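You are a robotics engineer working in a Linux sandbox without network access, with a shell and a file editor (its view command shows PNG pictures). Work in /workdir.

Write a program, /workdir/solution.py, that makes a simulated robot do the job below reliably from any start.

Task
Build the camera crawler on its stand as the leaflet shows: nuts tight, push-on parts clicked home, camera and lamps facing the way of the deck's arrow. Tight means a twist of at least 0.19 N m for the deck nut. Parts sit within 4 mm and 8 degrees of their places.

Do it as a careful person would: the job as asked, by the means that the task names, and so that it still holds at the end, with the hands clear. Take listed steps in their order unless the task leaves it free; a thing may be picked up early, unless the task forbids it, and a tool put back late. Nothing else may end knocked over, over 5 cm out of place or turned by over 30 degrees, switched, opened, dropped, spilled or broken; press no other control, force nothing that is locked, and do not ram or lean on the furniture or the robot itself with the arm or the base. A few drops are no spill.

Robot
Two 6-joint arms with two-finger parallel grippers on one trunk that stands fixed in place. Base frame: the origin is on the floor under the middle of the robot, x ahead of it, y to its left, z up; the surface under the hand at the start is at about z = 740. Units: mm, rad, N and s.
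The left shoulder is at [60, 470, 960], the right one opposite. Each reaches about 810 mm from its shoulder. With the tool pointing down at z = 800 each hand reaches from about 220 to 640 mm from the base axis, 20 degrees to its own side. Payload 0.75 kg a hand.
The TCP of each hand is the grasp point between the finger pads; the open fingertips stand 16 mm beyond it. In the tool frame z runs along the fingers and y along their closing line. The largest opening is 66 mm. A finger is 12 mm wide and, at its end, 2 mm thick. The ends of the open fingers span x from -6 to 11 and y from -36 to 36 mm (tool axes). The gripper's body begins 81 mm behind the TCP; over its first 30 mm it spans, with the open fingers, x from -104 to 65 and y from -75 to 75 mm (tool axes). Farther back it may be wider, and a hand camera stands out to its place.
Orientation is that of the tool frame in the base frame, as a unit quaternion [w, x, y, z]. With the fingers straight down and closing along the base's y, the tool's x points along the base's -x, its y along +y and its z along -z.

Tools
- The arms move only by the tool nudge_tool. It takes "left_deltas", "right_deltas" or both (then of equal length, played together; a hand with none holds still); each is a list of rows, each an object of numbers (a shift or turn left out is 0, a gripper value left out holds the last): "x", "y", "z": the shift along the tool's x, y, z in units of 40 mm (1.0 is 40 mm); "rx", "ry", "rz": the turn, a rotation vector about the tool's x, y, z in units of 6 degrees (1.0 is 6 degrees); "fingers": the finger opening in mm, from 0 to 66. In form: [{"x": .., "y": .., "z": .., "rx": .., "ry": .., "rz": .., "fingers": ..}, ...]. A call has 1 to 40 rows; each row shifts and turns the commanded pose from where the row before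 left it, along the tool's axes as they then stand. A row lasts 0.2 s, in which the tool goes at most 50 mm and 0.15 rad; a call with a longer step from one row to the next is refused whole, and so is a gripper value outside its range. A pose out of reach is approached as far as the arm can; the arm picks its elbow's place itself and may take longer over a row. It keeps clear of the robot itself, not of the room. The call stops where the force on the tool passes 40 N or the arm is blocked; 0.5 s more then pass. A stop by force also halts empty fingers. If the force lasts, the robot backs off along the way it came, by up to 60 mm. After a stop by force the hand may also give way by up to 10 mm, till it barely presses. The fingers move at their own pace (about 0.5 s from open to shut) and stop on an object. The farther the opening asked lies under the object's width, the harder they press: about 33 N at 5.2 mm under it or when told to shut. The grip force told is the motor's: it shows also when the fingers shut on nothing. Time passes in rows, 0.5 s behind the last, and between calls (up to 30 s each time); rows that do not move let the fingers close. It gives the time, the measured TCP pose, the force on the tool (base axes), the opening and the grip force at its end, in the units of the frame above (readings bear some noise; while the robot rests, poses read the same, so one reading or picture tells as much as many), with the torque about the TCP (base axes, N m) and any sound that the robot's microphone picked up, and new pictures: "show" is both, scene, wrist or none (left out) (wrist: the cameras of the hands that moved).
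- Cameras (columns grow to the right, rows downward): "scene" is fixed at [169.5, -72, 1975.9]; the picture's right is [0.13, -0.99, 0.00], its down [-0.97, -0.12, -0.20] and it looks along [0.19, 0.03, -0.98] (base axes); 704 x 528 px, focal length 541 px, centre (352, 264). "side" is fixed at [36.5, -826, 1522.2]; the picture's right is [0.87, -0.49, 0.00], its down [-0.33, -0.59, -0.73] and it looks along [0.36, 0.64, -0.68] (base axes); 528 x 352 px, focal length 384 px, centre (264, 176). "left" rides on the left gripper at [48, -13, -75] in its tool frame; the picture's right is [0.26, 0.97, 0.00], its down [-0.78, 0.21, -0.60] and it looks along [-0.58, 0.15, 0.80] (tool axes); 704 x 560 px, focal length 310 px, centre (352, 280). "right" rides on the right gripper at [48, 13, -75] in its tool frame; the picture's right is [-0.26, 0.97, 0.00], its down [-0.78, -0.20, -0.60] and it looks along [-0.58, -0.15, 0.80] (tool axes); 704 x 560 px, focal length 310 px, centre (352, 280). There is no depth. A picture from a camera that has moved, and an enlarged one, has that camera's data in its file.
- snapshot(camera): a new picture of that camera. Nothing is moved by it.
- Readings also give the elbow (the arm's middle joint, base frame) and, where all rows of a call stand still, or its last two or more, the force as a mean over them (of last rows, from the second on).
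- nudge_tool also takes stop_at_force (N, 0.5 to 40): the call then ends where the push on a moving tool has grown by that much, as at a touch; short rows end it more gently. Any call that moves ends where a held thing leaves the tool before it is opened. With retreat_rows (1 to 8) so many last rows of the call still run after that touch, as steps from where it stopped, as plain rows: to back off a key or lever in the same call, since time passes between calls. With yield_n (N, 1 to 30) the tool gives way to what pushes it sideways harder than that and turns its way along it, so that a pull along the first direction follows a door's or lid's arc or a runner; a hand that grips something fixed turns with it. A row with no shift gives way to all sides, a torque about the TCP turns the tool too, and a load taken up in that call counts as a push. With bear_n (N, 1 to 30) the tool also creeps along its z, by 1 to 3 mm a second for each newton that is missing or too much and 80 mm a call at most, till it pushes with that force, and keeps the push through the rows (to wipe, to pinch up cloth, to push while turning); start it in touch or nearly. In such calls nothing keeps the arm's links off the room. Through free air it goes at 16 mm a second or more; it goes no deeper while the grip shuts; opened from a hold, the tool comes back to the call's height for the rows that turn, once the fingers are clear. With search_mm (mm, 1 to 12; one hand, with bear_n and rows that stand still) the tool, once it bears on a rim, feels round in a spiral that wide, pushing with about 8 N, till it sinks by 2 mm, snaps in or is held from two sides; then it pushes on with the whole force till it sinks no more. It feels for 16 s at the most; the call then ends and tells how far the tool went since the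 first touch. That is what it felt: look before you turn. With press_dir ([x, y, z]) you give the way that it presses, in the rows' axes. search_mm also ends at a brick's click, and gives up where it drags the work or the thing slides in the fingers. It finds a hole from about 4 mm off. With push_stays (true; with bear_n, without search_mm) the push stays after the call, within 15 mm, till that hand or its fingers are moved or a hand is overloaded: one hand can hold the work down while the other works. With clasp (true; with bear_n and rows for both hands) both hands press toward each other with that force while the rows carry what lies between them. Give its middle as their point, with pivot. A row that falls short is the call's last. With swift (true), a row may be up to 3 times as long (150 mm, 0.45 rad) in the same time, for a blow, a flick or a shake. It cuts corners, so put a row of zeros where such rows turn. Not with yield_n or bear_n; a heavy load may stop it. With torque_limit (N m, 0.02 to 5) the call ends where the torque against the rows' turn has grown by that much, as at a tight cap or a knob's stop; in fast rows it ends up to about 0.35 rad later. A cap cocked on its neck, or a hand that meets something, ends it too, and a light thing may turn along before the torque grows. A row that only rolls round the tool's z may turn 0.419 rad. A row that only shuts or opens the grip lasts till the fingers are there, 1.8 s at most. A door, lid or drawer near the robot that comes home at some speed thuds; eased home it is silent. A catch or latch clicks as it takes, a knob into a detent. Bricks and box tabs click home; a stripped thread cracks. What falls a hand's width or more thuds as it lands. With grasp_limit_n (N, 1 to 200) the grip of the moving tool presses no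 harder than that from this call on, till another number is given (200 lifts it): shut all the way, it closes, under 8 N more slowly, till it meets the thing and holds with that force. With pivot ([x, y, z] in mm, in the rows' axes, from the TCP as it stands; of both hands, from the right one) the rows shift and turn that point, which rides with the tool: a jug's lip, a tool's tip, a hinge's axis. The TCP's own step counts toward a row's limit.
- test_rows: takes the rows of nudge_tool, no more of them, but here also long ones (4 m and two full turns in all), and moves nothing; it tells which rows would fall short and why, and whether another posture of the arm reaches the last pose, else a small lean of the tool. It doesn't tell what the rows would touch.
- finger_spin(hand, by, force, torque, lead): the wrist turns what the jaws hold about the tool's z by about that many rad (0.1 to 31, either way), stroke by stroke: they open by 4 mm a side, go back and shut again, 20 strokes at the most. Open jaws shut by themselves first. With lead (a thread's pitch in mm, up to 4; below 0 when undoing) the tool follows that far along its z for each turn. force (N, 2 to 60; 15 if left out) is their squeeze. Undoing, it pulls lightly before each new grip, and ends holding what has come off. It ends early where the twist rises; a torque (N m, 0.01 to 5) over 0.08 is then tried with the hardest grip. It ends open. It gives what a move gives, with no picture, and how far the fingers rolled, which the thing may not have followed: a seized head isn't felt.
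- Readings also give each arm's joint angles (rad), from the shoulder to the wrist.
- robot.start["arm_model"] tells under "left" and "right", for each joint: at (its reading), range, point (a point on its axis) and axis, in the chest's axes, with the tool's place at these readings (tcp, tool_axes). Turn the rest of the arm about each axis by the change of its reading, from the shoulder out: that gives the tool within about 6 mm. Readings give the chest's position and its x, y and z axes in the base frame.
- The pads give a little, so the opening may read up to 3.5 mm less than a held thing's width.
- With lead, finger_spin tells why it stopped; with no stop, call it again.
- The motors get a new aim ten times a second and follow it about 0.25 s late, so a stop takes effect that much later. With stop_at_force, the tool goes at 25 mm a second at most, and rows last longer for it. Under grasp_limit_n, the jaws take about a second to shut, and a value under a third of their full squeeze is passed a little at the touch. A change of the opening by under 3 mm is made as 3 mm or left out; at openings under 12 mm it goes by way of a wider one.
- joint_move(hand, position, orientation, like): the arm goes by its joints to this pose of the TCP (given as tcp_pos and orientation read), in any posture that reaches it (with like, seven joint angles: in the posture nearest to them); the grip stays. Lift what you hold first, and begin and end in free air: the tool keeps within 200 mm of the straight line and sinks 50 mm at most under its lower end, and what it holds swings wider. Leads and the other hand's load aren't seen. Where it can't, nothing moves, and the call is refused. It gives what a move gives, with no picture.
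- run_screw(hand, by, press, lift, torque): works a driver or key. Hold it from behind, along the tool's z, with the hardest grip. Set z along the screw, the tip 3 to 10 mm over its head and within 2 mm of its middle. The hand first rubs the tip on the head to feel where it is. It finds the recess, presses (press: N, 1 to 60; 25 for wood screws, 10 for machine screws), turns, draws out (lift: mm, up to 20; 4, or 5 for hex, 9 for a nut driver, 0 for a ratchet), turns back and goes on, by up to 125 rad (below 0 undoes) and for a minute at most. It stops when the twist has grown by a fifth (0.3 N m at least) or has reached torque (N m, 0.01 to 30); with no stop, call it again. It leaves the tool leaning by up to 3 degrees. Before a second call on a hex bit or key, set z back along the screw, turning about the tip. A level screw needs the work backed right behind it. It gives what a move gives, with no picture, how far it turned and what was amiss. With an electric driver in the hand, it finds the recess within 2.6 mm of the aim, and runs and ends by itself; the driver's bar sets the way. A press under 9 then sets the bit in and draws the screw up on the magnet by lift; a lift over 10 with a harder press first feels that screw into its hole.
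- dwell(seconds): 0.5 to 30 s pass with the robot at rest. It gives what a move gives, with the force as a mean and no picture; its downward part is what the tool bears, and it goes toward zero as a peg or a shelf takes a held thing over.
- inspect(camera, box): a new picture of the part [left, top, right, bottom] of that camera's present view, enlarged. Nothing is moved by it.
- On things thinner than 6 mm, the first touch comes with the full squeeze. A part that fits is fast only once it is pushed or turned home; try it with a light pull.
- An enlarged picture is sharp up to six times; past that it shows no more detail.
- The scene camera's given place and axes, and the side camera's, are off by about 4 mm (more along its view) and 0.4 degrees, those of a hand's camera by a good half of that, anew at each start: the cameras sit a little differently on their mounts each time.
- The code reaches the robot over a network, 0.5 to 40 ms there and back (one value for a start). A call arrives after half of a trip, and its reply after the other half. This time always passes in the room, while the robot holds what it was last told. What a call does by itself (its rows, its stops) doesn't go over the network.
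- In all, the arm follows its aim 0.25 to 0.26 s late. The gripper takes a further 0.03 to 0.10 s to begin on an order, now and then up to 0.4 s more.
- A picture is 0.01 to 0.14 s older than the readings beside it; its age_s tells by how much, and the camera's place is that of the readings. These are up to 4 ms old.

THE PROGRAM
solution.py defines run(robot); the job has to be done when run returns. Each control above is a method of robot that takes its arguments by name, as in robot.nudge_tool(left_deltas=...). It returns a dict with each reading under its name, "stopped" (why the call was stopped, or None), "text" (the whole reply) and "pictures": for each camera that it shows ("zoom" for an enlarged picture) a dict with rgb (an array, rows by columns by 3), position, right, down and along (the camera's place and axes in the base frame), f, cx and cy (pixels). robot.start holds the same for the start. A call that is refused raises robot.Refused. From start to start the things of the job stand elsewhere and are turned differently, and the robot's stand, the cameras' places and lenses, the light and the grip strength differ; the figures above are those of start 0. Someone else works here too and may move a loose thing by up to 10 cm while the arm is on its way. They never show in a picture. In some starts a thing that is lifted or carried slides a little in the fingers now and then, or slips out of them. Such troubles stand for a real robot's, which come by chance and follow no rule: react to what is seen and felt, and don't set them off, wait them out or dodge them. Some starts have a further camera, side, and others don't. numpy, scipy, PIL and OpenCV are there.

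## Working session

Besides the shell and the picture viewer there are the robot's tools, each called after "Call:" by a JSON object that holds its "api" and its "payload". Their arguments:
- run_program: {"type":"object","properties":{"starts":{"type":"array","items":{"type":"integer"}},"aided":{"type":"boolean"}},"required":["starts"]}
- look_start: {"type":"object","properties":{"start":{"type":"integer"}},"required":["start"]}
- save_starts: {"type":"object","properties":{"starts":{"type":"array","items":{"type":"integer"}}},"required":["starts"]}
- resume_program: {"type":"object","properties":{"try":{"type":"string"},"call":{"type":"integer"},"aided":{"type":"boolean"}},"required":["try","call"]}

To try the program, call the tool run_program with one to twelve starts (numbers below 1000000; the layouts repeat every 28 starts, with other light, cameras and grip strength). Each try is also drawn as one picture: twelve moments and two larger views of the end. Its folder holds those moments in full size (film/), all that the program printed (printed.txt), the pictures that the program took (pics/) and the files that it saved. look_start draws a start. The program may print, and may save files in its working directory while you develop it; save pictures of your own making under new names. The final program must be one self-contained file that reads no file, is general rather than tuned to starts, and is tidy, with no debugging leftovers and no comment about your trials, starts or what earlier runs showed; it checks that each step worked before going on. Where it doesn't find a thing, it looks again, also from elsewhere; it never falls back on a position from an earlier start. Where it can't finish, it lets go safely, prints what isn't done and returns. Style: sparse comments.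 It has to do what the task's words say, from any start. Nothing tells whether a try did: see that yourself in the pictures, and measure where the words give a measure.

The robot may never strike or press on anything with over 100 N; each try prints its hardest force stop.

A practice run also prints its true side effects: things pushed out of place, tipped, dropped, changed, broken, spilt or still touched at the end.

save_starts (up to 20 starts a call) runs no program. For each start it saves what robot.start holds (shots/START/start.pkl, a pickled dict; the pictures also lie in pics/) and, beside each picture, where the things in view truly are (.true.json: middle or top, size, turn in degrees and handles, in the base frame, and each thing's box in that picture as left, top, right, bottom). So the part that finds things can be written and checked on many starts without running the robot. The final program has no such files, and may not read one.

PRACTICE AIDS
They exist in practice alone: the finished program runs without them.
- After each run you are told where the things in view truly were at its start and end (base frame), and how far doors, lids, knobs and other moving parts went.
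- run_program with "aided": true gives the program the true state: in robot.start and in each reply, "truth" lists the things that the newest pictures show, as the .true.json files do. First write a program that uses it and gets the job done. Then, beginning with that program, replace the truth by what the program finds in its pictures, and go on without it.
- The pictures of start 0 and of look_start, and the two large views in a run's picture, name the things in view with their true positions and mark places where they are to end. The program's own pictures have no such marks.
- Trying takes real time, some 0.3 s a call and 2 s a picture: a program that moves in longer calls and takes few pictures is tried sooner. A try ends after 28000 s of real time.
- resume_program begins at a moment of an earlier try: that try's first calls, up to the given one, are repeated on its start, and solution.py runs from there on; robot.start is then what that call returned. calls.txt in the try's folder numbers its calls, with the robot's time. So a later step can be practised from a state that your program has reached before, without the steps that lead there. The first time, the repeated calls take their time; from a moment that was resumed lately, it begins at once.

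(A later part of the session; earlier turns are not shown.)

```bash
cd /workdir/dev; cat p2_vision.py p4_parts.py
```

```text
# ---------------------------------------------------------------- pictures

ORANGE, RED, YELLOW, GREEN, MOSS, BLUE, WOOD, SLATE, BLACK, WHITE, METAL, FINGER, ANY = range(13)
COLOURS = np.array([(215, 125, 68), (165, 47, 45), (200, 158, 40), (72, 145, 88), (75, 110, 95), (80, 112, 190),
                    (180, 158, 120), (72, 74, 81), (38, 38, 40), (210, 209, 207), (150, 151, 157), (25, 25, 25),
                    (140, 140, 140)], np.float32)
TABLE_GREY = np.array([150, 155, 162], np.float32)
TOLERANCE = np.array([0.3, 0.36, 0.28, 0.26, 0.2, 0.3, 0.2, 0.22, 0.26, 0.2, 0.4, 0.3, 9], np.float32)
TINT = np.array([[0.707, -0.707, 0], [0.408, 0.408, -0.816]], np.float32).T


def tint(rgb):
    return rgb @ TINT / (rgb.mean(-1, keepdims=True) + 12)


TINTS = tint(COLOURS)


class View:
    """A picture with its camera; T is the camera's pose (x right, y down, z along)."""

    def __init__(self, rgb, f, cx, cy, T):
        self.rgb, self.f, self.centre, self.T = rgb, f, np.array([cx, cy]), T
        self.size, self.hidden = np.array(rgb.shape[1::-1]), []

    @classmethod
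    def of(cls, picture, gains=1.0):
        u, _, vt = np.linalg.svd(np.array([picture[k] for k in ("right", "down", "along")], float).T)
        return cls(picture["rgb"], picture["f"], picture["cx"], picture["cy"], frame(picture["position"], u @ vt)).tinted(gains)

    def tinted(self, gains):
        self.rgb = np.clip(self.rgb * np.float32(gains) + 0.5, 0, 255).astype(np.uint8)
        self.__dict__.pop("smooth", None)
        return self

    @cached_property
    def smooth(self):
        return cv2.GaussianBlur(cv2.cvtColor(self.rgb, cv2.COLOR_RGB2RGBA).astype(np.float32), (0, 0), 0.7)

    def cut(self, point, mm):
        """The part of the view within so many mm of that point."""
        uv, r = self.pixels(point), mm / self.grain(point)
        lo = np.clip(uv - r, 0, self.size - 8).astype(int)
        hi = np.clip(uv + r, lo + 8, self.size).astype(int)
        return View(self.rgb[lo[1]:hi[1], lo[0]:hi[0]], self.f, *(self.centre - lo), self.T)

    def rays(self, uv):
        uv = np.asarray(uv, float)
        return np.concatenate([(uv - self.centre) / self.f, np.ones_like(uv[..., :1])], -1)

    def render(self, things):
        """The paint that each pixel shows of these (shape, pose) pairs."""
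        paints = np.full(self.rgb.shape[:2], ANY)
        depths = np.full(paints.shape, np.inf)
        for shape, T in things:
            uv = self.pixels(apply(T, shape.corners.reshape(-1, 3)))
            (u0, v0), (u1, v1) = (np.clip(a, 0, self.size).astype(int) for a in (uv.min(0), uv.max(0) + 1))
            v, u = np.mgrid[v0:v1, u0:u1].reshape(2, -1)
            depth, paint, _ = shape.cast(inv(self.T) @ T, self.rays(np.c_[u, v] + 0.5))
            k = depth < depths[v, u]
            depths[v[k], u[k]], paints[v[k], u[k]] = depth[k], paint[k]
        return paints

    def shrunk(self, k):
        if k < 1.25:
            return self
        rgb = cv2.resize(self.rgb, None, fx=1 / k, fy=1 / k, interpolation=cv2.INTER_AREA)
        view = View(rgb, self.f / k, *(self.centre / k), self.T)
        view.hidden = self.hidden
        return view

    def pixels(self, points):
        c = apply(inv(self.T), points)
        return self.centre + self.f * c[..., :2] / np.maximum(c[..., 2:], 1)

    def grain(self, point):
        """Millimetres a pixel at that point."""
        return max(apply(inv(self.T), point)[2], 20) / self.f

    def shows(self, point, margin=0):
        uv = self.pixels(point)
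        return ((uv > margin) & (uv < self.size - margin)).all(-1)

    def on_level(self, uv, z):
        d = self.rays(uv) @ self.T[:3, :3].T
        return self.T[:3, 3] + d * (z - self.T[2, 3]) / d[..., 2:]

    def sample(self, uv):
        flat = (uv - 0.5).astype(np.float32).reshape(len(uv), -1, 2)
        out = cv2.remap(self.smooth, flat, None, cv2.INTER_LINEAR, borderMode=cv2.BORDER_REPLICATE)
        return out[..., :3].reshape(*uv.shape[:-1], 3)


def cast(things, eye, rays):
    """Depth, paint and normal of the nearest of (shape, pose) pairs along each ray of a camera at eye."""
    depth, paint, normal = np.full(len(rays), 1e4), np.full(len(rays), ANY), np.tile(eye[2, :3], (len(rays), 1))
    if len(rays):
        lo, hi, back = rays.min(0)[:2], rays.max(0)[:2], inv(eye)
        for shape, T in things:
            T = back @ T
            c = apply(T, shape.middle)
            if c[2] > 1.5 * shape.reach:
                uv = c[:2] / c[2]
                if norm(uv - np.clip(uv, lo, hi)) > shape.reach * (1 + norm(uv)) / (c[2] - shape.reach):
                    continue
            d, p, n = shape.cast(T, rays)
            k = d < depth
            depth[k], paint[k], normal[k] = d[k], p[k], n[k]
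    return depth, paint, normal


Outline = namedtuple("Outline", "points across paints shades weight")


def crests(edges, eye):
    """Where the edge points appear from eye: round edges and tubes show their outermost line."""
    sight = unit(eye - edges[:, :3])
    side = unit(np.cross(edges[:, 3:6], sight))
    n1, n2, rounding, radius = edges[:, 6:9], edges[:, 9:12], edges[:, 12:13], edges[:, 13:]
    facing = 1 * ((n1 * sight).sum(1) > 0) + ((n2 * sight).sum(1) > 0)
    facing[radius[:, 0] != 0] = 1
    out = np.where(radius != 0, side * np.sign(radius), unit(n1 + n2))
    sharp = edges[:, :3] + side * radius
    crest = np.where((facing == 1)[:, None], side * np.sign((side * out).sum(1))[:, None], out)
    return sharp + rounding * (crest - n1 - n2), sharp + 0.06 * out, side, facing, np.abs((edges[:, 3:6] * sight).sum(1))


def outline(view, shape, T, others=(), most=900):
    """The shape's edge points that the view should show, with the paint and brightness on either side."""
    C = inv(view.T) @ T
    points, outside, side, facing, lean = crests(shape.edges, inv(C)[:3, 3])
    c = apply(C, outside)
    k = np.flatnonzero((facing > 0) & (c[:, 2] > 15) & (lean < 0.97) & view.shows(apply(T, points), 4))
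    k = k[np.unique(np.linspace(0, len(k) - 1, min(len(k), 2 * most)).astype(int))] if len(k) else k
    things = [(shape, T), *others]
    k = k[cast(things, view.T, c[k] / c[k, 2:])[0] > c[k, 2] - 0.8]
    across = unit((side[k] @ C[:3, :3].T)[:, :2])
    rays, step = c[k] / c[k, 2:], np.c_[across, np.zeros(len(k))] * 1.3 / view.f
    depth, paints, normals = (a.reshape(2, len(k), *a.shape[1:]) for a in cast(things, view.T, np.r_[rays - step, rays + step]))
    glancing = np.abs((normals * unit(rays)).sum(-1)) < 0.25
    paints = np.where(glancing & (paints == BLUE), ANY, paints)
    crease = (normals[0] * normals[1]).sum(1) < 0.85
    jump = np.abs(depth[0] - depth[1]) > 4 + 8 * c[k, 2] / view.f
    weight = np.where(paints[0] != paints[1], 1.0, np.where(crease, 0.6, 0.3 * jump))
    weight *= np.where((facing[k] == 2) & (shape.edges[k, 12] > 0), 0.4, 1) * (paints != FINGER).all(0)
    weight *= np.sqrt(1 - lean[k] ** 2)
    shades = COLOURS.mean(1)[paints] * (0.68 + 0.32 * normals @ view.T[2, :3])
    keep = weight > 0
    return Outline(points[k][keep], across[keep], paints.T[keep], shades.T[keep], weight[keep])


def likeness(line, a, b):
    """From 0 to 1: how much the colours a and b, on the two sides of each edge point, look like that edge."""
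    la, lb = a.mean(-1), b.mean(-1)
    ta, tb = tint(a), tint(b)
    step = (lb - la) / (0.5 * (la + lb) + 20)
    contrast = np.sqrt(step ** 2 + 2 * ((tb - ta) ** 2).sum(-1))
    score = contrast ** 2 / (contrast ** 2 + 0.1 ** 2)

    def match(t, paint):
        own = TINTS[paint][:, None]
        own = own * np.clip((t * own).sum(-1) / ((own * own).sum(-1) + 1e-6), 0.75, 1)[..., None]
        return np.exp(-0.5 * (((t - own) ** 2).sum(-1) / TOLERANCE[paint][:, None] ** 2) ** 2)

    pa, pb = line.paints.T
    for own, other, t in ((pa, pb, ta), (pb, pa, tb)):
        score *= 0.06 + 0.94 * match(t, own)
        score *= 1 - 0.85 * ((own != other) & (other <= BLUE))[:, None] * match(t, other) * (1 - match(t, own) * (own != ANY)[:, None])
    expected = np.log(line.shades[:, 1] / line.shades[:, 0])
    shiny, vivid = (line.paints == METAL).any(1), (line.paints <= BLUE).any(1) & (pa != pb)
    sure = np.clip((np.abs(expected) - np.where(shiny | vivid, 0.8, 0.2)) * 3, 0, 0.9)
    return score * (1 - sure[:, None] * (step * np.sign(expected)[:, None] < 0)), contrast


def edge_choices(view, line, T, span):
    """For each edge point the three best edges across it: their offsets in pixels and their likeness."""
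    uv = view.pixels(apply(T, line.points))
    t = np.arange(-span - 2, span + 3.0)
    along = line.across[:, ::-1] * (1, -1)
    at = uv[:, None] + t[:, None] * line.across[:, None]
    strip = sum(view.sample(at + s * along[:, None]) for s in (-1.2, 0, 1.2)) / 3
    slope = np.linalg.norm(strip[:, 2:] - strip[:, :-2], axis=2)
    left, mid, right = slope[:, :-2], slope[:, 1:-1], slope[:, 2:]
    score = likeness(line, strip[:, :-4], strip[:, 4:])[0] * ((mid >= left) & (mid > right))
    offset = t[2:-2] + np.clip(0.5 * (left - right) / np.minimum(left - 2 * mid + right, -1e-6), -0.5, 0.5)
    best = np.argsort(-score, axis=1)[:, :3]
    return (uv * line.across).sum(1)[:, None] + np.take_along_axis(offset, best, 1), np.take_along_axis(score, best, 1)


def best_shift(view, line, T, span):
    """The shift in pixels at which the outline fits best, and how well."""
    k = np.unique(np.linspace(0, len(line.weight) - 1, 160).astype(int))
    line = Outline(*(a[k] for a in line))
    steps = np.array([s for s in itertools.product(range(-span, span + 1), repeat=2) if norm(s) <= span + 0.5], float)
    at = view.pixels(apply(T, line.points))[:, None] + steps
    score = line.weight @ likeness(line, *(view.sample(at + s * line.across[:, None]) for s in (-1.1, 1.1)))[0]
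    score /= line.weight.sum()
    best = np.argmax(score * (1 - 0.15 * (steps ** 2).sum(1) / span ** 2))
    return steps[best], float(score[best])


def spread(mm, degrees):
    """Information matrix of a pose known to so many mm and degrees (one value each, or one per axis)."""
    return np.diag(1 / np.r_[np.ones(3) * mm, np.ones(3) * degrees * DEG] ** 2)


Fit = namedtuple("Fit", "T score count info")


def fit(views, shape, T, prior, others=(), spans=(6, 3, 2), start=None):
    """Refine the pose by the shape's edges in the views; prior is the information that T itself carries."""
    guess, T = T, T if start is None else start
    score, count, info = 0.0, 0.0, prior
    for span in spans:
        seen = []
        for view in views:
            line = outline(view, shape, T, others(view) if callable(others) else others)
            if len(line.weight) > 3:
                seen.append((view, line, *edge_choices(view, line, T, span)))
        if not seen:
            return Fit(T, 0.0, 0.0, prior)
        for width in np.geomspace(span * 0.7, max(span * 0.25, 0.6), 4):
            info, pull, hits, count = prior.copy(), prior @ gap(T, guess), 0.0, 0.0
            for view, line, places, scores in seen:
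                world = apply(T, line.points)
                c = apply(inv(view.T), world)
                misses = places - (view.pixels(world) * line.across).sum(1)[:, None]
                odds = scores * np.exp(-0.5 * (misses / width) ** 2)
                pick = odds.argmax(1)[:, None]
                miss, w = np.take_along_axis(misses, pick, 1)[:, 0], odds.max(1) * line.weight
                g = np.c_[line.across, -(line.across * c[:, :2]).sum(1) / c[:, 2]] * view.f / c[:, 2:] @ view.T[:3, :3].T
                J = np.c_[g, np.cross(world - T[:3, 3], g)]
                trust = w / (1 + len(w) / 150) / (width ** 2 + (0.25 / view.grain(T[:3, 3])) ** 2)
                info += J.T @ (J * trust[:, None])
                pull += J.T @ (miss * trust)
                slack = max(1.0, 0.5 / view.grain(T[:3, 3]))
                hits += line.weight @ (scores * np.exp(-0.5 * (misses / slack) ** 2)).max(1)
                count += line.weight.sum()
            T = moved(T, np.linalg.solve(info, pull))
            score = hits / count
    return Fit(T, float(score), float(count), info)


def seek(view, shape, T, prior, others, mm, turns=(0,), depths=(0,)):
    """Like fit, from a guess that may be so many mm off; turns and depths are further guesses along the line of sight."""
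    middle = apply(T, shape.middle)
    view = view.cut(middle, 1.5 * shape.reach + 2 * mm + 10)
    fine, sight = view.grain(middle), unit(middle - view.T[:3, 3])
    rough = view.shrunk(mm / 11 / fine)
    grain, best = rough.grain(middle), Fit(T, 0.0, 0.0, prior)
    for degrees, depth in itertools.product(turns, depths):
        start = frame(middle + sight * depth, rot(sight * degrees * DEG)) @ shift(*-middle) @ T
        line = outline(rough, shape, start, others)
        if len(line.weight) > 7:
            step = best_shift(rough, line, start, int(np.ceil(mm / grain)))[0]
            start = moved(start, np.r_[rough.T[:3, :2] @ step * grain, 0, 0, 0])
            best = max(best, fit([rough], shape, T, prior, others, (4, 3), start), key=lambda f: f.score)
    while best.count and grain > 1.2 * fine:
        grain = max(grain / 2.5, fine)
        best = fit([view.shrunk(grain / fine)], shape, T, prior, others, (5, 3), best.T)
    return best


def white_balance(view):
    """Gains that give the table its usual grey."""
    x, y = np.mgrid[330:680:5, -450:700:5].reshape(2, -1)
    points = np.c_[x, y, np.full(len(x), TABLE)]
    points = points[view.shows(points, 3)]
    if len(points) < 200:
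        return np.ones(3)
    rgb = view.sample(view.pixels(points))
    rgb = rgb[np.linalg.norm(tint(rgb) - tint(TABLE_GREY), axis=1) < 0.17]
    if len(rgb) < 100:
        return np.ones(3)
    level = rgb.mean(1)
    return TABLE_GREY / np.median(rgb[level > 0.6 * np.percentile(level, 85)], axis=0)


def mosaic(whole, tiles):
    """One large view made of enlarged pictures from the same camera."""
    k = tiles[0].f / whole.f
    rgb = cv2.resize(whole.rgb, None, fx=k, fy=k, interpolation=cv2.INTER_LINEAR)
    for tile in tiles:
        a = tiles[0].f / tile.f
        M = np.c_[np.eye(2) * a, k * whole.centre - 0.5 - a * (tile.centre - 0.5)]
        where = cv2.warpAffine(np.full(tile.rgb.shape[:2], 255, np.uint8), M, rgb.shape[1::-1]) == 255
        part = cv2.warpAffine(tile.rgb, M, rgb.shape[1::-1], flags=cv2.INTER_CUBIC, borderMode=cv2.BORDER_REPLICATE)[where]
        rgb[where] = np.clip(part * (rgb[where].mean(0) / part.mean(0)), 0, 255)
    return View(rgb, whole.f * k, *(whole.centre * k), whole.T)


# ---------------------------------------------------------------- the kit

BOTH = (-1, 1)
PAD = np.array([3.6, 0.0, 9.0])


def pin(x, y, zs, radius, tip):
    return [rod((x, y, zs[0]), (x, y, zs[1] - 1.5), radius, METAL, False), peg(x, y, (zs[1] - 0.9, zs[1]), tip, METAL)]


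def stand_solids():
    solids = [box((-85, 85), (-48, 48), (0, 12), MOSS, 2), box((-55, 55), (-36, 36), (12, 45.5), MOSS)]
    for i, j in itertools.product(BOTH, BOTH):
        levels = ((45.5, 55, 28.8), (52, 55, 28.8), (56, 53.5, 31))
        solids.append(hull([(i * x, j * y, z) for z, end, face in levels for x in (34, end) for y in (face, 36)], MOSS))
    return solids


def chassis_solids():
    solids, wall = [box((-35.6, 35.6), (-18.1, 18.1), (0, 12.4), SLATE)], (0, 24)
    for i in BOTH:
        solids += [box((-35.6, 35.6), (i * 18.1, i * 28), wall, SLATE), box((i * 35.6, i * 56), (-28, 28), wall, SLATE),
                   box((i * 56, i * 60.4), (-49.5, 49.5), wall, SLATE), box((i * 95.6, i * 100), (-49.5, 49.5), wall, SLATE),
                   box((i * 60.4, i * 95.6), (-4.4, 4.4), wall, SLATE), box((i * 100, i * 125), (-26, 26), (0, 8), SLATE),
                   peg(i * 50, 0, (24, 42), 7.3, METAL), *pin(i * 50, 0, (42, 60), 2.9, 1.9)]
        for j in BOTH:
            side = (j * 45.6, j * 49.5)
            solids += [box((i * 60.4, i * 95.6), (j * 4.4, j * 45.6), (0, 8.3), SLATE),
                       box((i * 60.4, i * 73.4), side, wall, SLATE), box((i * 82.6, i * 95.6), side, wall, SLATE),
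                       box((i * 73.4, i * 82.6), side, (0, 15.2), SLATE), *pin(i * 113, j * 16, (8, 23.5), 2.9, 1.7)]
    return solids


def deck_solids():
    solids = [box((-100, 100), (-48, 48), (0, 4), ORANGE), *walls(0, 0, (9.4, 9.4), 5.9, (4, 22), ORANGE),
              *walls(-83, 0, (12.4, 20.4), 2.4, (4, 10), ORANGE),
              hull([(x, y, z) for x, y in ((72, 9.4), (72, -9.4), (97.3, 0)) for z in (3, 4.1)], WHITE)]
    for i in BOTH:
        solids += [peg(i * 50, 0, (3.5, 4.05), 3.8, BLACK), *pin(-86, i * 38, (4, 15.5), 2.6, 1.3),
                   *pin(38, i * 40, (4, 15.2), 3, 1.6), *pin(-38, i * 40, (4, 15.2), 3, 1.6),
                   hull([(82 + a * h, i * 30 + b * h, z) for h, z in ((4, 4), (4, 13), (2.7, 15))
                         for a in BOTH for b in BOTH], BLACK)]
    return solids


def bar_solids():
    half = [(38, 0, 19)] + [(21 + 17 * np.cos(a), 0, 76.5 + 17 * np.sin(a)) for a in np.linspace(0, np.pi / 2, 4)]
    path = half + [(-x, y, z) for x, y, z in half[::-1]]
    return [peg(i * 38, 0, (0, 19), 6.9, BLACK) for i in BOTH] + [rod(a, b, 5, METAL, False) for a, b in zip(path, path[1:])]


def rack_solids():
    return [box((-168, 168), (-134.5, 134.5), (0, 9), WOOD), *walls(132, -88, (9.5, 9.5), 9, (9, 24), WOOD),
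            *(box((x, x + 40), (-22, 118), (9, 31), WOOD) for x in (30, 120)),
            *(box((x - 3.6, x + 3.6), (-3.6, 3.6), (9, 19), WOOD) for x in (-62, -128))]


def leans(centre, axis, width, cost=0.0, pad=PAD, most=180):
    """Tool poses that pinch at centre along axis, up to most degrees from above, each with its width and its cost."""
    R = np.c_[np.cross(axis, np.roll(axis, 1)), axis, np.roll(axis, 1)]
    poses = [frame(centre, R) @ turn(EY, degrees) @ turn(EZ, roll) @ shift(*-pad)
             for degrees in range(0, 360, 15) for roll in (0, 180)]
    return [(T, width, cost) for T in poses if angle(T[:3, 2], -EZ) < most + 1]


def spins(step):
    return [turn(EZ, degrees) for degrees in range(0, 360, step)]


class Kind:
    """A kind of thing. It looks the same in its twin poses and can lie with each of its rests pointing up;
    lays are the rests that it may be put down in."""

    def __init__(self, name, solids, count=1, key=None, twins=spins(360), rests=(EZ,), lays=(0,), grips=(), pitch=2.0):
        self.name, self.count, self.key, self.twins = name, count, key, np.array(twins)
        self.shape = Shape(solids, pitch)
        self.rests = [self.resting(unit(up)) for up in rests]
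        self.lays = [self.rests[i] for i in lays]
        self.grips, self.widths, self.grip_costs = (np.array([grip[i] for grip in grips]) for i in range(3))

    def resting(self, up):
        T = frame(R=align(up, EZ) if up[2] > -0.999 else rot(EX * np.pi))
        return shift(*-apply(T, self.shape.middle)[:2], -apply(T, self.shape.skin)[:, 2].min()) @ T

    def twin_near(self, T, guess):
        return min(T @ self.twins, key=lambda S: norm(gap(S, guess) * (1, 1, 1, 50, 50, 50)))


def propped(x, z, degrees):
    return np.array([x, np.tan(degrees * DEG), z])


SIX_WAYS = (EZ, EY, -EY, EX, -EX, -EZ)
LEAFLET = Kind("leaflet", [hull([(x + t, y, z) for x, z in ((0, 3), (149, 260)) for y in (-210, 210) for t in (0, 3)], WHITE)],
               key=WHITE, pitch=6)
RACK = Kind("parts rack", rack_solids(), key=WOOD, pitch=4)
BOARD = Kind("board", [box((-167, 167), (-128, 128), (0, 9), WOOD),
                       *(box((x - 5, x + 5), (-106, -22), (9, 18), WOOD) for x in (-8, 132))], key=WOOD, pitch=4)
STAND = Kind("stand", stand_solids(), key=MOSS, twins=spins(180),
             grips=[g for j in BOTH for g in leans((44, j * 32.4, 54.4), EY, 7.2) + leans((44.5, j * 32.4, 54.4), EX, 21, 2)])
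CHASSIS = Kind("chassis", chassis_solids(), key=SLATE, twins=spins(180), grips=leans((0, 0, 14), EY, 56))
DECK = Kind("deck", deck_solids(), key=ORANGE, grips=leans((0, 0, 15), EY, 30.6) + leans((0, 0, 15), EX, 30.6))
WHEEL = Kind("wheel unit", [box((-17, 17), (-20, 20), (-16, 16), METAL), box((-12.2, 12.2), (-16.8, 1.9), (15, 16.2), BLACK),
                            rod((0, 31.6, 0), (0, 51.6, 0), 38, BLACK), rod((0, 30.9, 0), (0, 52.3, 0), 22, YELLOW),
                            rod((0, 20, 0), (0, 31.6, 0), 2, METAL)], 4, BLACK,
             rests=(propped(0, 1, 26), EZ, propped(1, 0, 25), propped(-1, 0, 25), propped(0, -1, 26), -EY, EY), lays=(0, 2, 3, 5),
             grips=leans((0, 2, 10), EX, 34, most=60) + leans((0, 0, 12.5), EX, 34, 0.4, most=45) + leans((0, -2, 0), EX, 34, 0.3)
             + leans((0, -2, 0), EZ, 32, 0.3)
             + [(turn(EY, a) @ T, *rest) for a in range(0, 360, 30) for T, *rest in leans((0, 41.6, 31.5), EY, 20, 3, most=15)])
BATTERY = Kind("battery", [box((-35, 35), (-17.5, 17.5), (-13.3, 13.3), BLUE, 2)], key=BLUE, twins=spins(180),
               rests=(EZ, EY, -EZ, EX), lays=(0, 1, 3),
               grips=leans((0, 0, 8.5), EY, 35, most=60) + leans((0, 0, 0), EY, 35, 0.3) + leans((0, 0, 0), EZ, 26.6, 0.3)
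               + leans((22, 0, 0), EY, 35, 1))
RECEIVER = Kind("receiver", [box((-12, 12), (-20, 20), (-12, 12), GREEN, 2)], key=GREEN, twins=spins(180),
                rests=(EZ, EX, -EZ, EY), lays=(0, 1),
                grips=leans((0, 0, 4), EY, 40, most=75) + leans((0, 0, 2), EX, 24) + leans((0, 0, 0), EY, 40, 0.3))
BUMPER = Kind("bumper", [box((-11, 11), (-45, 45), (0, 20), RED), *(peg(0, j * 16, (-0.05, 20.05), 3.6, BLACK) for j in BOTH)],
              2, RED, twins=spins(180) + [shift(z=20) @ turn(axis, 180) for axis in (EX, EY)], rests=(EZ, EX, EY), lays=(0, 1, 2),
              grips=leans((0, 0, 21.5), EX, 22, most=45) + leans((0, 0, 11), EX, 22) + leans((0, 0, 10), EZ, 20)
              + leans((0, 34, 10), EZ, 20, 1) + leans((0, 34, 10), EX, 22, 1))
CAMERA = Kind("mast camera", [box((-9, 9), (-9, 9), (0, 46), BLACK), box((-26, 22), (-20, 20), (46, 82), WHITE, 3.5),
                              rod((22, 0, 64), (34, 0, 64), 13, BLACK)], key=BLACK, rests=SIX_WAYS, lays=(1, 2, 3, 5),
              grips=leans((0, 0, 64), EY, 40) + leans((4, 0, 64), EX, 60, 0.7) + leans((-18, 0, 64), EZ, 36, 1)
              + [g for axis in (EX, EY) for g in leans((0, 0, 32), axis, 18, 1.5) + leans((0, 0, 18), axis, 18, 2.5)])
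LAMP = Kind("lamp", [*walls(0, 0, (4.5, 4.5), 4.5, (0, 12), YELLOW), box((-14, 14), (-12, 12), (12, 36), YELLOW, 2.5),
                     rod((13, 0, 24), (15, 0, 24), 9.3, METAL)], 2, YELLOW, rests=SIX_WAYS, lays=(0, 1, 2, 3),
            grips=leans((0, 0, 24), EY, 24) + leans((0.5, 0, 24), EX, 29) + leans((0, 0, 18), EZ, 36, 1.5))
NUT = Kind("deck nut", [peg(0, 0, (0, 11), 9, METAL), peg(0, 0, (11, 25), 12.3, METAL), peg(0, 0, (-0.05, 25.05), 3.3, BLACK)],
           2, twins=spins(15), rests=(EZ, EX, -EZ), lays=(0, 1),
           grips=leans((0, 0, 18), EY, 24.6, pad=PAD * EZ) + leans((0, 0, 26), EY, 24.6, 1.5, most=45), pitch=1.5)
ANTENNA = Kind("antenna", [peg(0, 0, (0, 30), 6.5, BLACK), peg(0, 0, (30, 93.5), 3.3, BLACK)], 2, BLACK, twins=spins(15),
               rests=(EZ, EX), grips=leans((0, 0, 21), EY, 13))
BAR = Kind("roll bar", bar_solids(), 2, BLACK, twins=spins(180), rests=(EZ, EY),
           grips=leans((0, 0, 93.5), EY, 10, pad=np.array([3.6, 0, 7.0])) + leans((38, 0, 50), EX, 10, 3))
FIXTURES = (LEAFLET, RACK, BOARD)
KINDS = (*FIXTURES, STAND, DECK, CHASSIS, BATTERY, RECEIVER, BUMPER, WHEEL, LAMP, CAMERA, BAR, ANTENNA, NUT)
RACK_PLACES = {WHEEL: [shift(x, y, 47) @ turn(EZ, 90) for x in (50, 140) for y in (5.5, 93.5)],
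               BAR: [shift(22.5, y, 9) for y in (-68, -114)],
               ANTENNA: [shift(-62, y, 9) for y in (108.5, 58.5)]}


def mark(normal, level, inside, beside, lookalikes):
    """A label, lens or hole on one face: points in it and beside it, and the poses that only it tells apart."""
    u, v = np.roll(normal, 1), np.roll(normal, 2)
    return Mark(normal, *(np.array([normal * level + a * u + b * v for a, b in p]) for p in (inside, beside)), lookalikes)


def grid(us, vs):
    return list(itertools.product(us, vs))


Mark = namedtuple("Mark", "normal inside beside lookalikes")
MARKS = {
    WHEEL: mark(EZ, 16, grid((-7, 0, 7), (-12, -7, -2)), grid((-8, 0, 8), (7, 11, 15)), [turn(EY, a) for a in (90, 180, 270)]),
    LAMP: mark(EX, 14.5, grid((-4, 0, 4), (20, 24, 28)), grid((-9.3, 9.3), (14.7, 33.3)), [turn(EZ, 180)]),
    BUMPER: mark(EZ, 20, grid((-1, 1), (-17, -15, 15, 17)), grid((-3, 3), (-28, 0, 28)),
                 [shift(z=10) @ turn(EY, 90) @ shift(z=-10)]),
    BATTERY: mark(EZ, 13.3, grid(range(-24, 25, 2), (-1.5, 0, 1.5)), grid(range(-24, 25, 8), (-9, 9)), [turn(EX, 180)]),
    RECEIVER: mark(EZ, 12, grid((-1.5, 0, 1.5), range(-13, 14)), grid((-7.5, 7.5), range(-12, 13, 6)),
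                   [turn(EY, a) for a in (90, 180, 270)]),
    NUT: mark(EZ, 25, grid((-1, 1), (-1, 1)), grid((-5, 5), (-5, 5)), []),
}
```

```bash
cd /workdir/dev; cat p7_plan.py
```

```text
# ---------------------------------------------------------------- planning

RELAY = 7.0
SKEWS = (0, -15, 15, -30, 30)
HELD_ABOVE = {BUMPER: 14.0, NUT: 4.0}


class Seat(Thing):
    """A part in its place on the crawler; depth is how far it goes into what takes it."""

    def __init__(self, step, kind, base, place, depth):
        super().__init__(kind, base.T @ place)
        self.step, self.base, self.depth, self.filled = step, base, depth, False

    @property
    def entry(self):
        return self.T @ shift(z=HELD_ABOVE.get(self.kind, 0))


def seats_on(stand):
    chassis = Seat(2, CHASSIS, stand, shift(z=45.5), 10.5)
    deck = Seat(5, DECK, chassis, shift(z=42), 18)
    return [chassis,
            *(Seat(3, WHEEL, chassis, shift(i * 78, j * 25, 24.3) @ turn(EZ, 90 - 90 * j), 15.7) for i in BOTH for j in BOTH),
            Seat(4, BATTERY, chassis, shift(z=25.7), 11.6),
            *(Seat(4, BUMPER, chassis, shift(i * 113, 0, 8), 15.5) for i in BOTH),
            deck,
            *(Seat(6, NUT, deck, shift(i * 50, 0, 4), 14) for i in BOTH),
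            Seat(7, RECEIVER, deck, shift(-83, 0, 16), 6),
            Seat(7, CAMERA, deck, shift(z=4), 18),
            *(Seat(8, LAMP, deck, shift(82, j * 30, 4), 11) for j in BOTH),
            *(Seat(9, ANTENNA, deck, shift(-86, j * 38, 4), 11.5) for j in BOTH),
            *(Seat(10, BAR, deck, shift(0, j * 40, 4), 11.2) for j in BOTH)]


def block_points(xs, ys, zs, pitch):
    axes = [np.linspace(a, b, 2 + int(abs(b - a) / pitch)) for a, b in (xs, ys, zs)]
    points = np.array(list(itertools.product(*axes)))
    return points[((points == points.min(0)) | (points == points.max(0))).any(1)]


BODY = np.vstack([block_points((-28, 28), (-76, 76), (-112, -81), 14), block_points((28, 66), (-30, 30), (-115, -62), 14),
                  block_points((-106, -55), (-26, 26), (-153, -92), 14), block_points((-40, 40), (-40, 40), (-235, -112), 22)])


@lru_cache
def finger_points(opening):
    points = []
    for back in (0, 3, 6, 10, 14, 19, 25, 32, 40, 50, 60, 72, 84, 96):
        xs = np.linspace(max(-1.6 - 0.37 * back, -27), min(9 + 0.2 * back, 23) + 10 * (55 < back < 75), 4 + back // 14)
        ys = np.linspace(min(0.09 * back, 5), min(1.6 + 0.47 * back, 28), 2 + back // 25)
        points += [(x, s * (opening / 2 + y), 16.5 - back) for x in xs for y in ys for s in BOTH]
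    return np.array(points)


def spread_out(poses, points):
    return points @ np.swapaxes(poses[..., :3, :3], -1, -2) + poses[..., None, :3, 3]


def crowding(terrain, tools, opening):
    """The cost of how near the gripper comes to the terrain in these poses; infinite where it touches."""
    fingers, body = spread_out(tools, finger_points(round(opening))), spread_out(tools, BODY)
    cost = np.where((terrain.room(fingers, 1) > 1.2) & (terrain.room(body, 9) > 4), 0.0, np.inf)
    return cost + 2.0 * (terrain.room(fingers, 3) < 1.2) + 0.6 * (terrain.room(fingers, 6) < 1.2) + (terrain.room(body, 18) < 12)


def strain(arm, tools, lift=0.0):
    """The cost of the arm's posture for these poses; infinite where it can't take them, or can't rise so far from them."""
    q = inverse(arm.side, tools) - arm.offsets
    bend, wrist = q[..., 2] - ELBOW_BEND, q[..., 4]
    tilt = np.arccos(np.clip(-tools[..., 2, 2], -1, 1))
    cost = 2.2 * tilt ** 2 + 30 * np.maximum(0.6 - bend, 0) ** 2 + 25 * np.maximum(0.6 - wrist, 0) ** 2 + 0.02 * q[..., 5] ** 2
    able = (bend > 0.3) & (bend < 2.6) & (wrist > 0.3) & (wrist < 2.05) & (np.abs(q[..., 3]) < 2) & (np.abs(q[..., 5]) < 2.92)
    if lift:
        q = inverse(arm.side, shift(z=lift) @ tools) - arm.offsets
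        able &= (q[..., 2] - ELBOW_BEND > 0.22) & (q[..., 4] > 0.22) & (np.abs(q[..., 5]) < 3)
    return np.where(able, cost, np.inf)


def raised(arm, T, height):
    """The pose lifted, and drawn in or stood up as far as the arm then needs."""
    T = shift(z=height) @ T
    out = unit((T[:3, 3] - shoulder(arm.side)) * (1, 1, 0))
    for _ in range(60):
        q = inverse(arm.side, T) - arm.offsets
        if not q[2] - ELBOW_BEND > 0.28:
            T = frame(-4 * out) @ T
        elif q[4] < 0.28 or abs(q[3]) > 2.1:
            T = moved(T, np.r_[0, 0, 0, np.cross(EZ, out) * 0.04])
        else:
            break
    return T


@lru_cache(maxsize=None)
def clears(kind, hold, opening, up):
    """Whether the open gripper, at this pose on the thing, clears the thing itself, also on its way up."""
    points = apply(np.reshape(hold, (4, 4)), np.vstack([finger_points(opening), BODY]))
    points = np.vstack([points + h * unit(up) for h in ((0, 8, 18, 30, 50) if any(up) else (0,))])
    points = points[np.linalg.norm(points - kind.shape.middle, axis=1) < kind.shape.reach + 3]
    return bool(len(points) == 0 or kind.shape.distance(points).min() > 0.9)


@lru_cache
def sound_grips(kind):
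    return np.array([clears(kind, tuple(T.ravel()), round(width + 3), (0, 0, 0)) for T, width in zip(kind.grips, kind.widths)])


def way_up(tool):
    """The way out of a grip: upward, square to the closing line."""
    return unit(EZ - tool[2, 1] * tool[:3, 1])


def grips_at(kind, places, upright=False, skews=(0,)):
    """For each way to hold a thing at these places from above: the place, the grip, the thing's pose, the tool's and a cost.
    Skewed fingers turn the thing as they shut."""
    parts = (np.array(places).reshape(-1, 1, 4, 4) @ kind.twins).reshape(-1, 4, 4)
    rise = np.einsum("pi,gij->pgj", parts[:, 2, :3], kind.grips[:, :3, :3])
    p, g = np.nonzero((rise[..., 2] < (-0.99 if upright else 0.1)) & (np.abs(rise[..., 1]) < 0.62) & sound_grips(kind))
    p, g, skew = np.repeat(p, len(skews)), np.repeat(g, len(skews)), np.tile(skews, len(p))
    tools = parts[p] @ kind.grips[g] @ frame(PAD)
    tools[:, :3, :3] = Rotation.from_rotvec(np.outer(skew * DEG, EZ)).as_matrix() @ tools[:, :3, :3]
    tools = tools @ frame(-PAD)
    corners = np.array([(x, y, z) for xs, ys, z in (((-1.6, 9), (-12, 12), 16.5), ((-28, 66), (-30, 30), -62),
                                                    ((-106, 28), (-30, 30), -92)) for x, y in grid(xs, ys)])
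    k = (tools[:, 2, :3] @ corners.T + tools[:, 2, 3:]).min(1, initial=1e9) > TABLE + 1.5
    costs = 6 * tools[:, 2, 1] ** 2 + kind.grip_costs[g] + (skew / 14) ** 2
    return p[k] // len(kind.twins), g[k], parts[p[k]], tools[k], costs[k]


def access(terrain, kind, grip, part, tool, letting_go=False):
    """The cost of getting the open gripper to that grip or away from it, and the opening to do it with."""
    hold, up = tuple((inv(part) @ tool).round(2).ravel()), tuple(np.round(4 * way_up(tool) @ part[:3, :3]))
    poses, best = np.array([tool, frame(30 * way_up(tool)) @ tool]), (np.inf, WIDEST)
    for spare, cost in ((14, 0), (24, 0.1), (7, 0.7), (3.4, 1.5))[:3 + letting_go]:
        opening = round(min(WIDEST, kind.widths[grip] + spare))
        if cost < best[0]:
            cost += crowding(terrain, poses, opening).max()
            if cost < best[0] and clears(kind, hold, opening, up):
                best = cost, opening
    return best


Option = namedtuple("Option", "place arm grip part tool cost")


class Options:
    """The ways in which the arms could hold a thing at some places, with costs that are checked when needed."""

    def __init__(self, arms, kind, places, terrain, seated=False, skews=(0,)):
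        self.arms, self.kind, self.terrain, self.seated = arms, kind, terrain, seated
        place, grip, part, tool, costs = grips_at(kind, places, seated and kind is NUT, skews)
        costs = np.array([strain(arm, tool, 30) for arm in arms]) + costs
        self.arm, k = np.nonzero(np.isfinite(costs))
        self.place, self.grip, self.part, self.tool = place[k], grip[k], part[k], tool[k]
        self.cost, self.checked = costs[self.arm, k], np.zeros(len(k), bool)
        self.hold = self.arm * len(kind.grips) + self.grip

    def check(self, i):
        """Add the cost of crowding to that option, once; tells whether it rose."""
        if self.checked[i]:
            return False
        extra = access(self.terrain, self.kind, self.grip[i], self.part[i], self.tool[i], self.seated)[0]
        self.cost[i] += extra
        self.checked[i] = True
        return extra > 0

    def least(self):
        while len(self.cost) and self.check(self.cost.argmin()):
            pass
        return self.cost.min(initial=np.inf)

    def by_hold(self):
        for i in np.flatnonzero(self.cost < self.least() + RELAY):
            self.check(i)
        return least_by(self.hold, len(self.arms) * len(self.kind.grips), self.cost)[0]

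    def __getitem__(self, i):
        return Option(self.place[i], self.arms[self.arm[i]], self.grip[i], self.part[i], self.tool[i], self.cost[i])


def ways_to_take(arms, thing, terrain):
    options = Options(arms, thing.kind, [thing.T], terrain)
    if options.least() > 2.5 and thing.kind not in (NUT, ANTENNA, BAR):
        options = Options(arms, thing.kind, [thing.T], terrain, skews=SKEWS)
    return options


def least_by(group, count, costs):
    """For each group its least cost and the index that has it."""
    best, which = np.full(count, np.inf), np.zeros(count, int)
    np.minimum.at(best, group, costs)
    k = np.flatnonzero(costs == best[group])
    which[group[k]] = k
    return best, which


Route = namedtuple("Route", "cost pick put direct")


def best_route(start, goal, between=None, relays=(0,)):
    """The cheapest chain of grips from start to goal, by way of so many places between; gives its first leg."""
    holds = len(start.arms) * len(start.kind.grips)
    if between is None or not len(between.cost):
        relays = [n for n in relays if n == 0]
    while len(start.cost) and relays:
        levels, rests = [least_by(goal.hold, holds, goal.cost)], [None]
        for _ in range(max(relays)):
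            rests.append(least_by(between.place, between.place.max() + 1, between.cost + levels[-1][0][between.hold]))
            levels.append(least_by(between.hold, holds, RELAY + between.cost + rests[-1][0][between.place]))
        totals = np.array([start.cost + levels[n][0][start.hold] for n in relays])
        n, i = np.unravel_index(totals.argmin(), totals.shape)
        if not np.isfinite(totals[n, i]):
            break
        links, hold = [(start, i)], start.hold[i]
        for level in range(relays[n], 0, -1):
            down = levels[level][1][hold]
            up = rests[level][1][between.place[down]]
            links += [(between, down), (between, up)]
            hold = between.hold[up]
        links.append((goal, levels[0][1][hold]))
        if not any([options.check(k) for options, k in links]):
            return Route(totals[n, i], start[i], links[1][0][links[1][1]], relays[n] == 0)
    return None


def free_places(arms, kind, terrain, ground):
    """Poses on clear, level ground in which a thing of that kind can be put down."""
    radius = max(np.linalg.norm(apply(rest, kind.shape.skin)[:, :2], axis=1).max() for rest in kind.lays)
    heights, spots = terrain.heights[::4, ::4], []
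    for level in (TABLE, TABLE + 9):
        clear = 4 * cv2.distanceTransform(((np.abs(heights - level) < 1) & ground[::4, ::4]).astype(np.uint8), cv2.DIST_L2, 5)
        spots += [(*(AREA_LO + (4 * i, 4 * j)), level, clear[i, j]) for i, j in np.argwhere(clear > radius + 8)
                  if i % 3 == j % 3 == 0]
    if not spots:
        return []
    spots = np.array(spots)
    far = np.array([np.linalg.norm(spots[:, :2] - shoulder(arm.side)[:2], axis=1) for arm in arms])
    tight = 2.5 * np.maximum(radius + 45 - spots[:, 3], 0)
    picked = []
    for cost, count in ((far.max(0), 5), *((np.abs(d - 470) + 0.15 * far.max(0), 2) for d in far)):
        cost = cost + tight
        for _ in range(count):
            picked.append(spots[cost.argmin(), :3])
            cost[np.linalg.norm(spots[:, :2] - picked[-1][:2], axis=1) < 50] += 1000
    ways = []
    for way in (S @ rest for rest in kind.lays for S in spins(30)):
        if not ways or np.abs((way @ kind.twins)[:, None, :3, :3] - np.array(ways)[:, :3, :3]).max((2, 3)).min() > 0.02:
            ways.append(way)
    return [frame(spot) @ way for spot in picked for way in ways]


def clear_path(arm, terrain, goal, opening):
    """Joint waypoints to the goal pose that keep the hand and its load off the terrain."""
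    points = np.vstack([finger_points(round(max(opening, arm.width)))[::3], BODY])
    if arm.load:
        points = np.vstack([points, apply(arm.hold, arm.load.shape.skin[::3])])

    def room(a, b):
        n = 2 + int(np.abs((b - a) * (550, 500, 450, 250, 250, 120)).max() / 12)
        return terrain.room(spread_out(np.array([forward(arm.side, q) for q in np.linspace(a, b, n)]), points), 18).min()

    ends, best = ((arm.pose, arm.q), (goal, arm.solve(goal))), (-np.inf, None)
    for level in (0, 830, 870, 910, 950, 1000, 1060, 1130):
        ups = [inverse(arm.side, raised(arm, T, level - T[2, 3])) if level > T[2, 3] + 8 else q for T, q in ends]
        if not np.isnan(ups).any():
            path = [up for up, (_, q) in zip(ups, ends) if up is not q] + [ends[1][1]]
            best = max(best, (room(*ups), path), key=lambda b: b[0])
            if best[0] > 22:
                break
    if best[0] < -5:
        raise Trouble("there is no clear path")
    return best[1]


def sweep(start, goal):
    """Poses along the stand's way over the table."""
    step = gap(start, STAND.twin_near(goal, start))
    return np.array([moved(start, step * t) for t in np.linspace(0, 1, 2 + int(max(norm(step[:3]) / 20, norm(step[3:]) / 0.1)))])


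def within(poses, points, xs, ys):
    """For each pose, whether any of the points lies over the rectangle of these half sizes round it."""
    local = (points[:, :2] - poses[:, None, :2, 3]) @ poses[:, :2, :2]
    return (np.abs(local) < (xs, ys)).all(-1).any(-1)


def best_stations(arms, things, stand, ground):
    """Poses of the stand, best first, in which the arms can build the crawler with the least handling."""
    fixtures, parts = [t for t in things if t.kind in FIXTURES], [t for t in things if t.kind not in (*FIXTURES, STAND)]
    stations = np.array([stand.T, stand.T @ turn(EZ, 180)] + [shift(x, y, TABLE) @ S for S in spins(20)
                                                              for x, y in grid(range(320, 620, 20), range(-280, 360, 20))])
    foot = spread_out(stations, np.array([(x, y, TABLE) for x, y in grid(np.linspace(-85, 85, 9), (-48, 0, 48))]))
    free = (Terrain(fixtures).under(foot, 12) < TABLE + 1).all(1) & lookup(cv2.erode(ground, np.ones((25, 25))), foot).all(1)
    free[:2] = True
    stations = stations[free]
    costs = np.r_[0, 0, 4 + np.linalg.norm(stations[2:, :3, 3] - stand.T[:3, 3], axis=1) / 100]
    picks = {}
    for part in parts:
        pick = ways_to_take(arms, part, Terrain([t for t in things if t is not part])).by_hold()
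        picks.setdefault(part.kind, []).append(np.minimum(pick, RELAY + min(pick.min(), 10)))
        outline_points = apply(part.T, part.shape.skin[::1 + len(part.shape.skin) // 40])
        costs += (0.8 * RELAY + 30 * (pick.min() > 10)) * within(stations, outline_points, 150, 105)
    model = Thing(STAND, shift(500, 0, TABLE))
    seats = seats_on(model)
    for n, seat in enumerate(seats):
        terrain = Terrain([model, *seats[:n]])
        _, grips, poses, tools, fixed = grips_at(seat.kind, [seat.entry], seat.kind is NUT)
        fixed += [access(terrain, seat.kind, *option, True)[0] if option[2][2, 2] < -0.45 else np.inf
                  for option in zip(grips, poses, tools)]
        k, best = np.isfinite(fixed), np.full((len(picks.get(seat.kind, [0])), len(stations)), 100.0)
        for arm, holds in zip(arms, np.split(np.array(picks.get(seat.kind, [np.zeros(2 * len(seat.kind.grips))])), 2, 1)):
            put = strain(arm, stations[:, None] @ inv(model.T) @ tools[k], 30) + fixed[k]
            best = np.minimum(best, (put + holds[:, None, grips[k]]).min(2, initial=100))
        costs += best.mean(0)
    for i in np.argsort(costs):
        way = spread_out(sweep(stand.T, stations[i]), np.array([(x, y, TABLE) for x, y in grid(np.linspace(-85, 85, 18), (-48, 48))]))
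        if i < 2 or (Terrain(fixtures).under(way[2:], 4) < TABLE + 1).all():
            trace("station", stations[i], costs[i], costs[:2])  #D
            yield stations[i]


class Bench:
    """What stands where on the table, and the ways to get each part to its seat."""

    def __init__(self, arms):
        self.arms, self.loose, self.seats, self.station, self.ground = arms, [], [], None, None

    @property
    def stand(self):
        return next(t for t in self.loose if t.kind is STAND)

    @property
    def parts(self):
        return [t for t in self.loose if t.kind not in (*FIXTURES, STAND)]

    def things(self, *but):
        return [t for t in self.loose + [s for s in self.seats if s.filled] if t not in but]

    def plan_for(self, T):
        self.station = Thing(STAND, T)
        self.seats = seats_on(self.station)

    def move_crawler(self, base, T):
        step = T @ inv(base.T)
        for thing in (self.station, *self.seats):
            thing.T = step @ thing.T

    def stand_way(self):
        return [Thing(STAND, T) for T in sweep(self.stand.T, self.station.T)[::2]]

    def at_step(self, step, *but):
        """The terrain when the steps before this one are done."""
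        return Terrain([t for t in self.loose if t not in but and t.kind is not STAND] + [self.station] +
                       [s for s in self.seats if s.filled or s.step < step])

    def aside(self, thing):
        """The options to lay a thing down clear of the crawler and of the stand's way."""
        terrain = Terrain([t for t in self.loose if t is not thing] + [self.station, *self.seats, *self.stand_way()])
        return Options(self.arms, thing.kind, free_places(self.arms, thing.kind, terrain, self.ground), terrain)

    def route(self, thing, seats, relays=(0, 1, 2)):
        """The best way for the thing to one of the seats; with no direct way among the relays, its first leg only clears it away."""
        start = ways_to_take(self.arms, thing, Terrain(self.things(thing)))
        goal = Options(self.arms, thing.kind, [s.entry for s in seats], self.at_step(seats[0].step, thing), True)
        route = best_route(start, goal) if 0 in relays else None
        if max(relays) and (route is None or route.cost > RELAY + 1):
            route = best_route(start, goal, self.aside(thing), relays)
        return route

    def in_the_way(self):
        """The parts that the stand or the growing crawler would meet, or would keep the hands from."""
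        way, found = sweep(self.stand.T, self.station.T), []
        for part in self.parts:
            points, step = apply(part.T, part.shape.skin), max(s.step for s in self.seats if s.kind is part.kind)
            if len(way) > 2 and within(way, points, 99, 62).any() or within(way[-1:], points, 100, 60).any():
                found.append(part)
            elif step > 2 and within(way[-1:], points, 220, 190).any():
                terrain = self.at_step(step + 1, part)
                low = Terrain([s for s in self.seats if s.step <= step]).under(points, 12) > TABLE + 1
                now, then = (ways_to_take(self.arms, part, t).least() for t in (Terrain(self.things(part)), terrain))
                if low.any() or then > now + 4:
                    found.append(part)
        return found

    def next_drag(self):
        """The arm and the tool poses that bring the stand farthest toward its station."""
        way, terrain = sweep(self.stand.T, self.station.T), Terrain(self.things(self.stand))
        best = (np.inf, None, None, None)
        for _, grip, pose, tool, cost in zip(*grips_at(STAND, way[:1], skews=SKEWS)):
            path = way @ inv(way[0]) @ tool
            for arm in self.arms:
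                costs = strain(arm, path, 25)
                if np.isfinite(costs[:2]).all() and np.isfinite(access(terrain, STAND, grip, pose, tool)[0]):
                    costs += crowding(terrain, path, STAND.widths[grip] + 12) + cost
                    costs[1:][np.abs(np.diff(inverse(arm.side, path)[:, 5])) > 1] = np.inf
                    n = np.isfinite(np.cumsum(costs)).sum()
                    if n > 1:
                        best = min(best, (costs[:n].mean() + 20 * (1 - n / len(way)) + 5 * (n < len(way)), arm, grip, path[:n]),
                                   key=lambda b: b[0])
        return best[1:]
```

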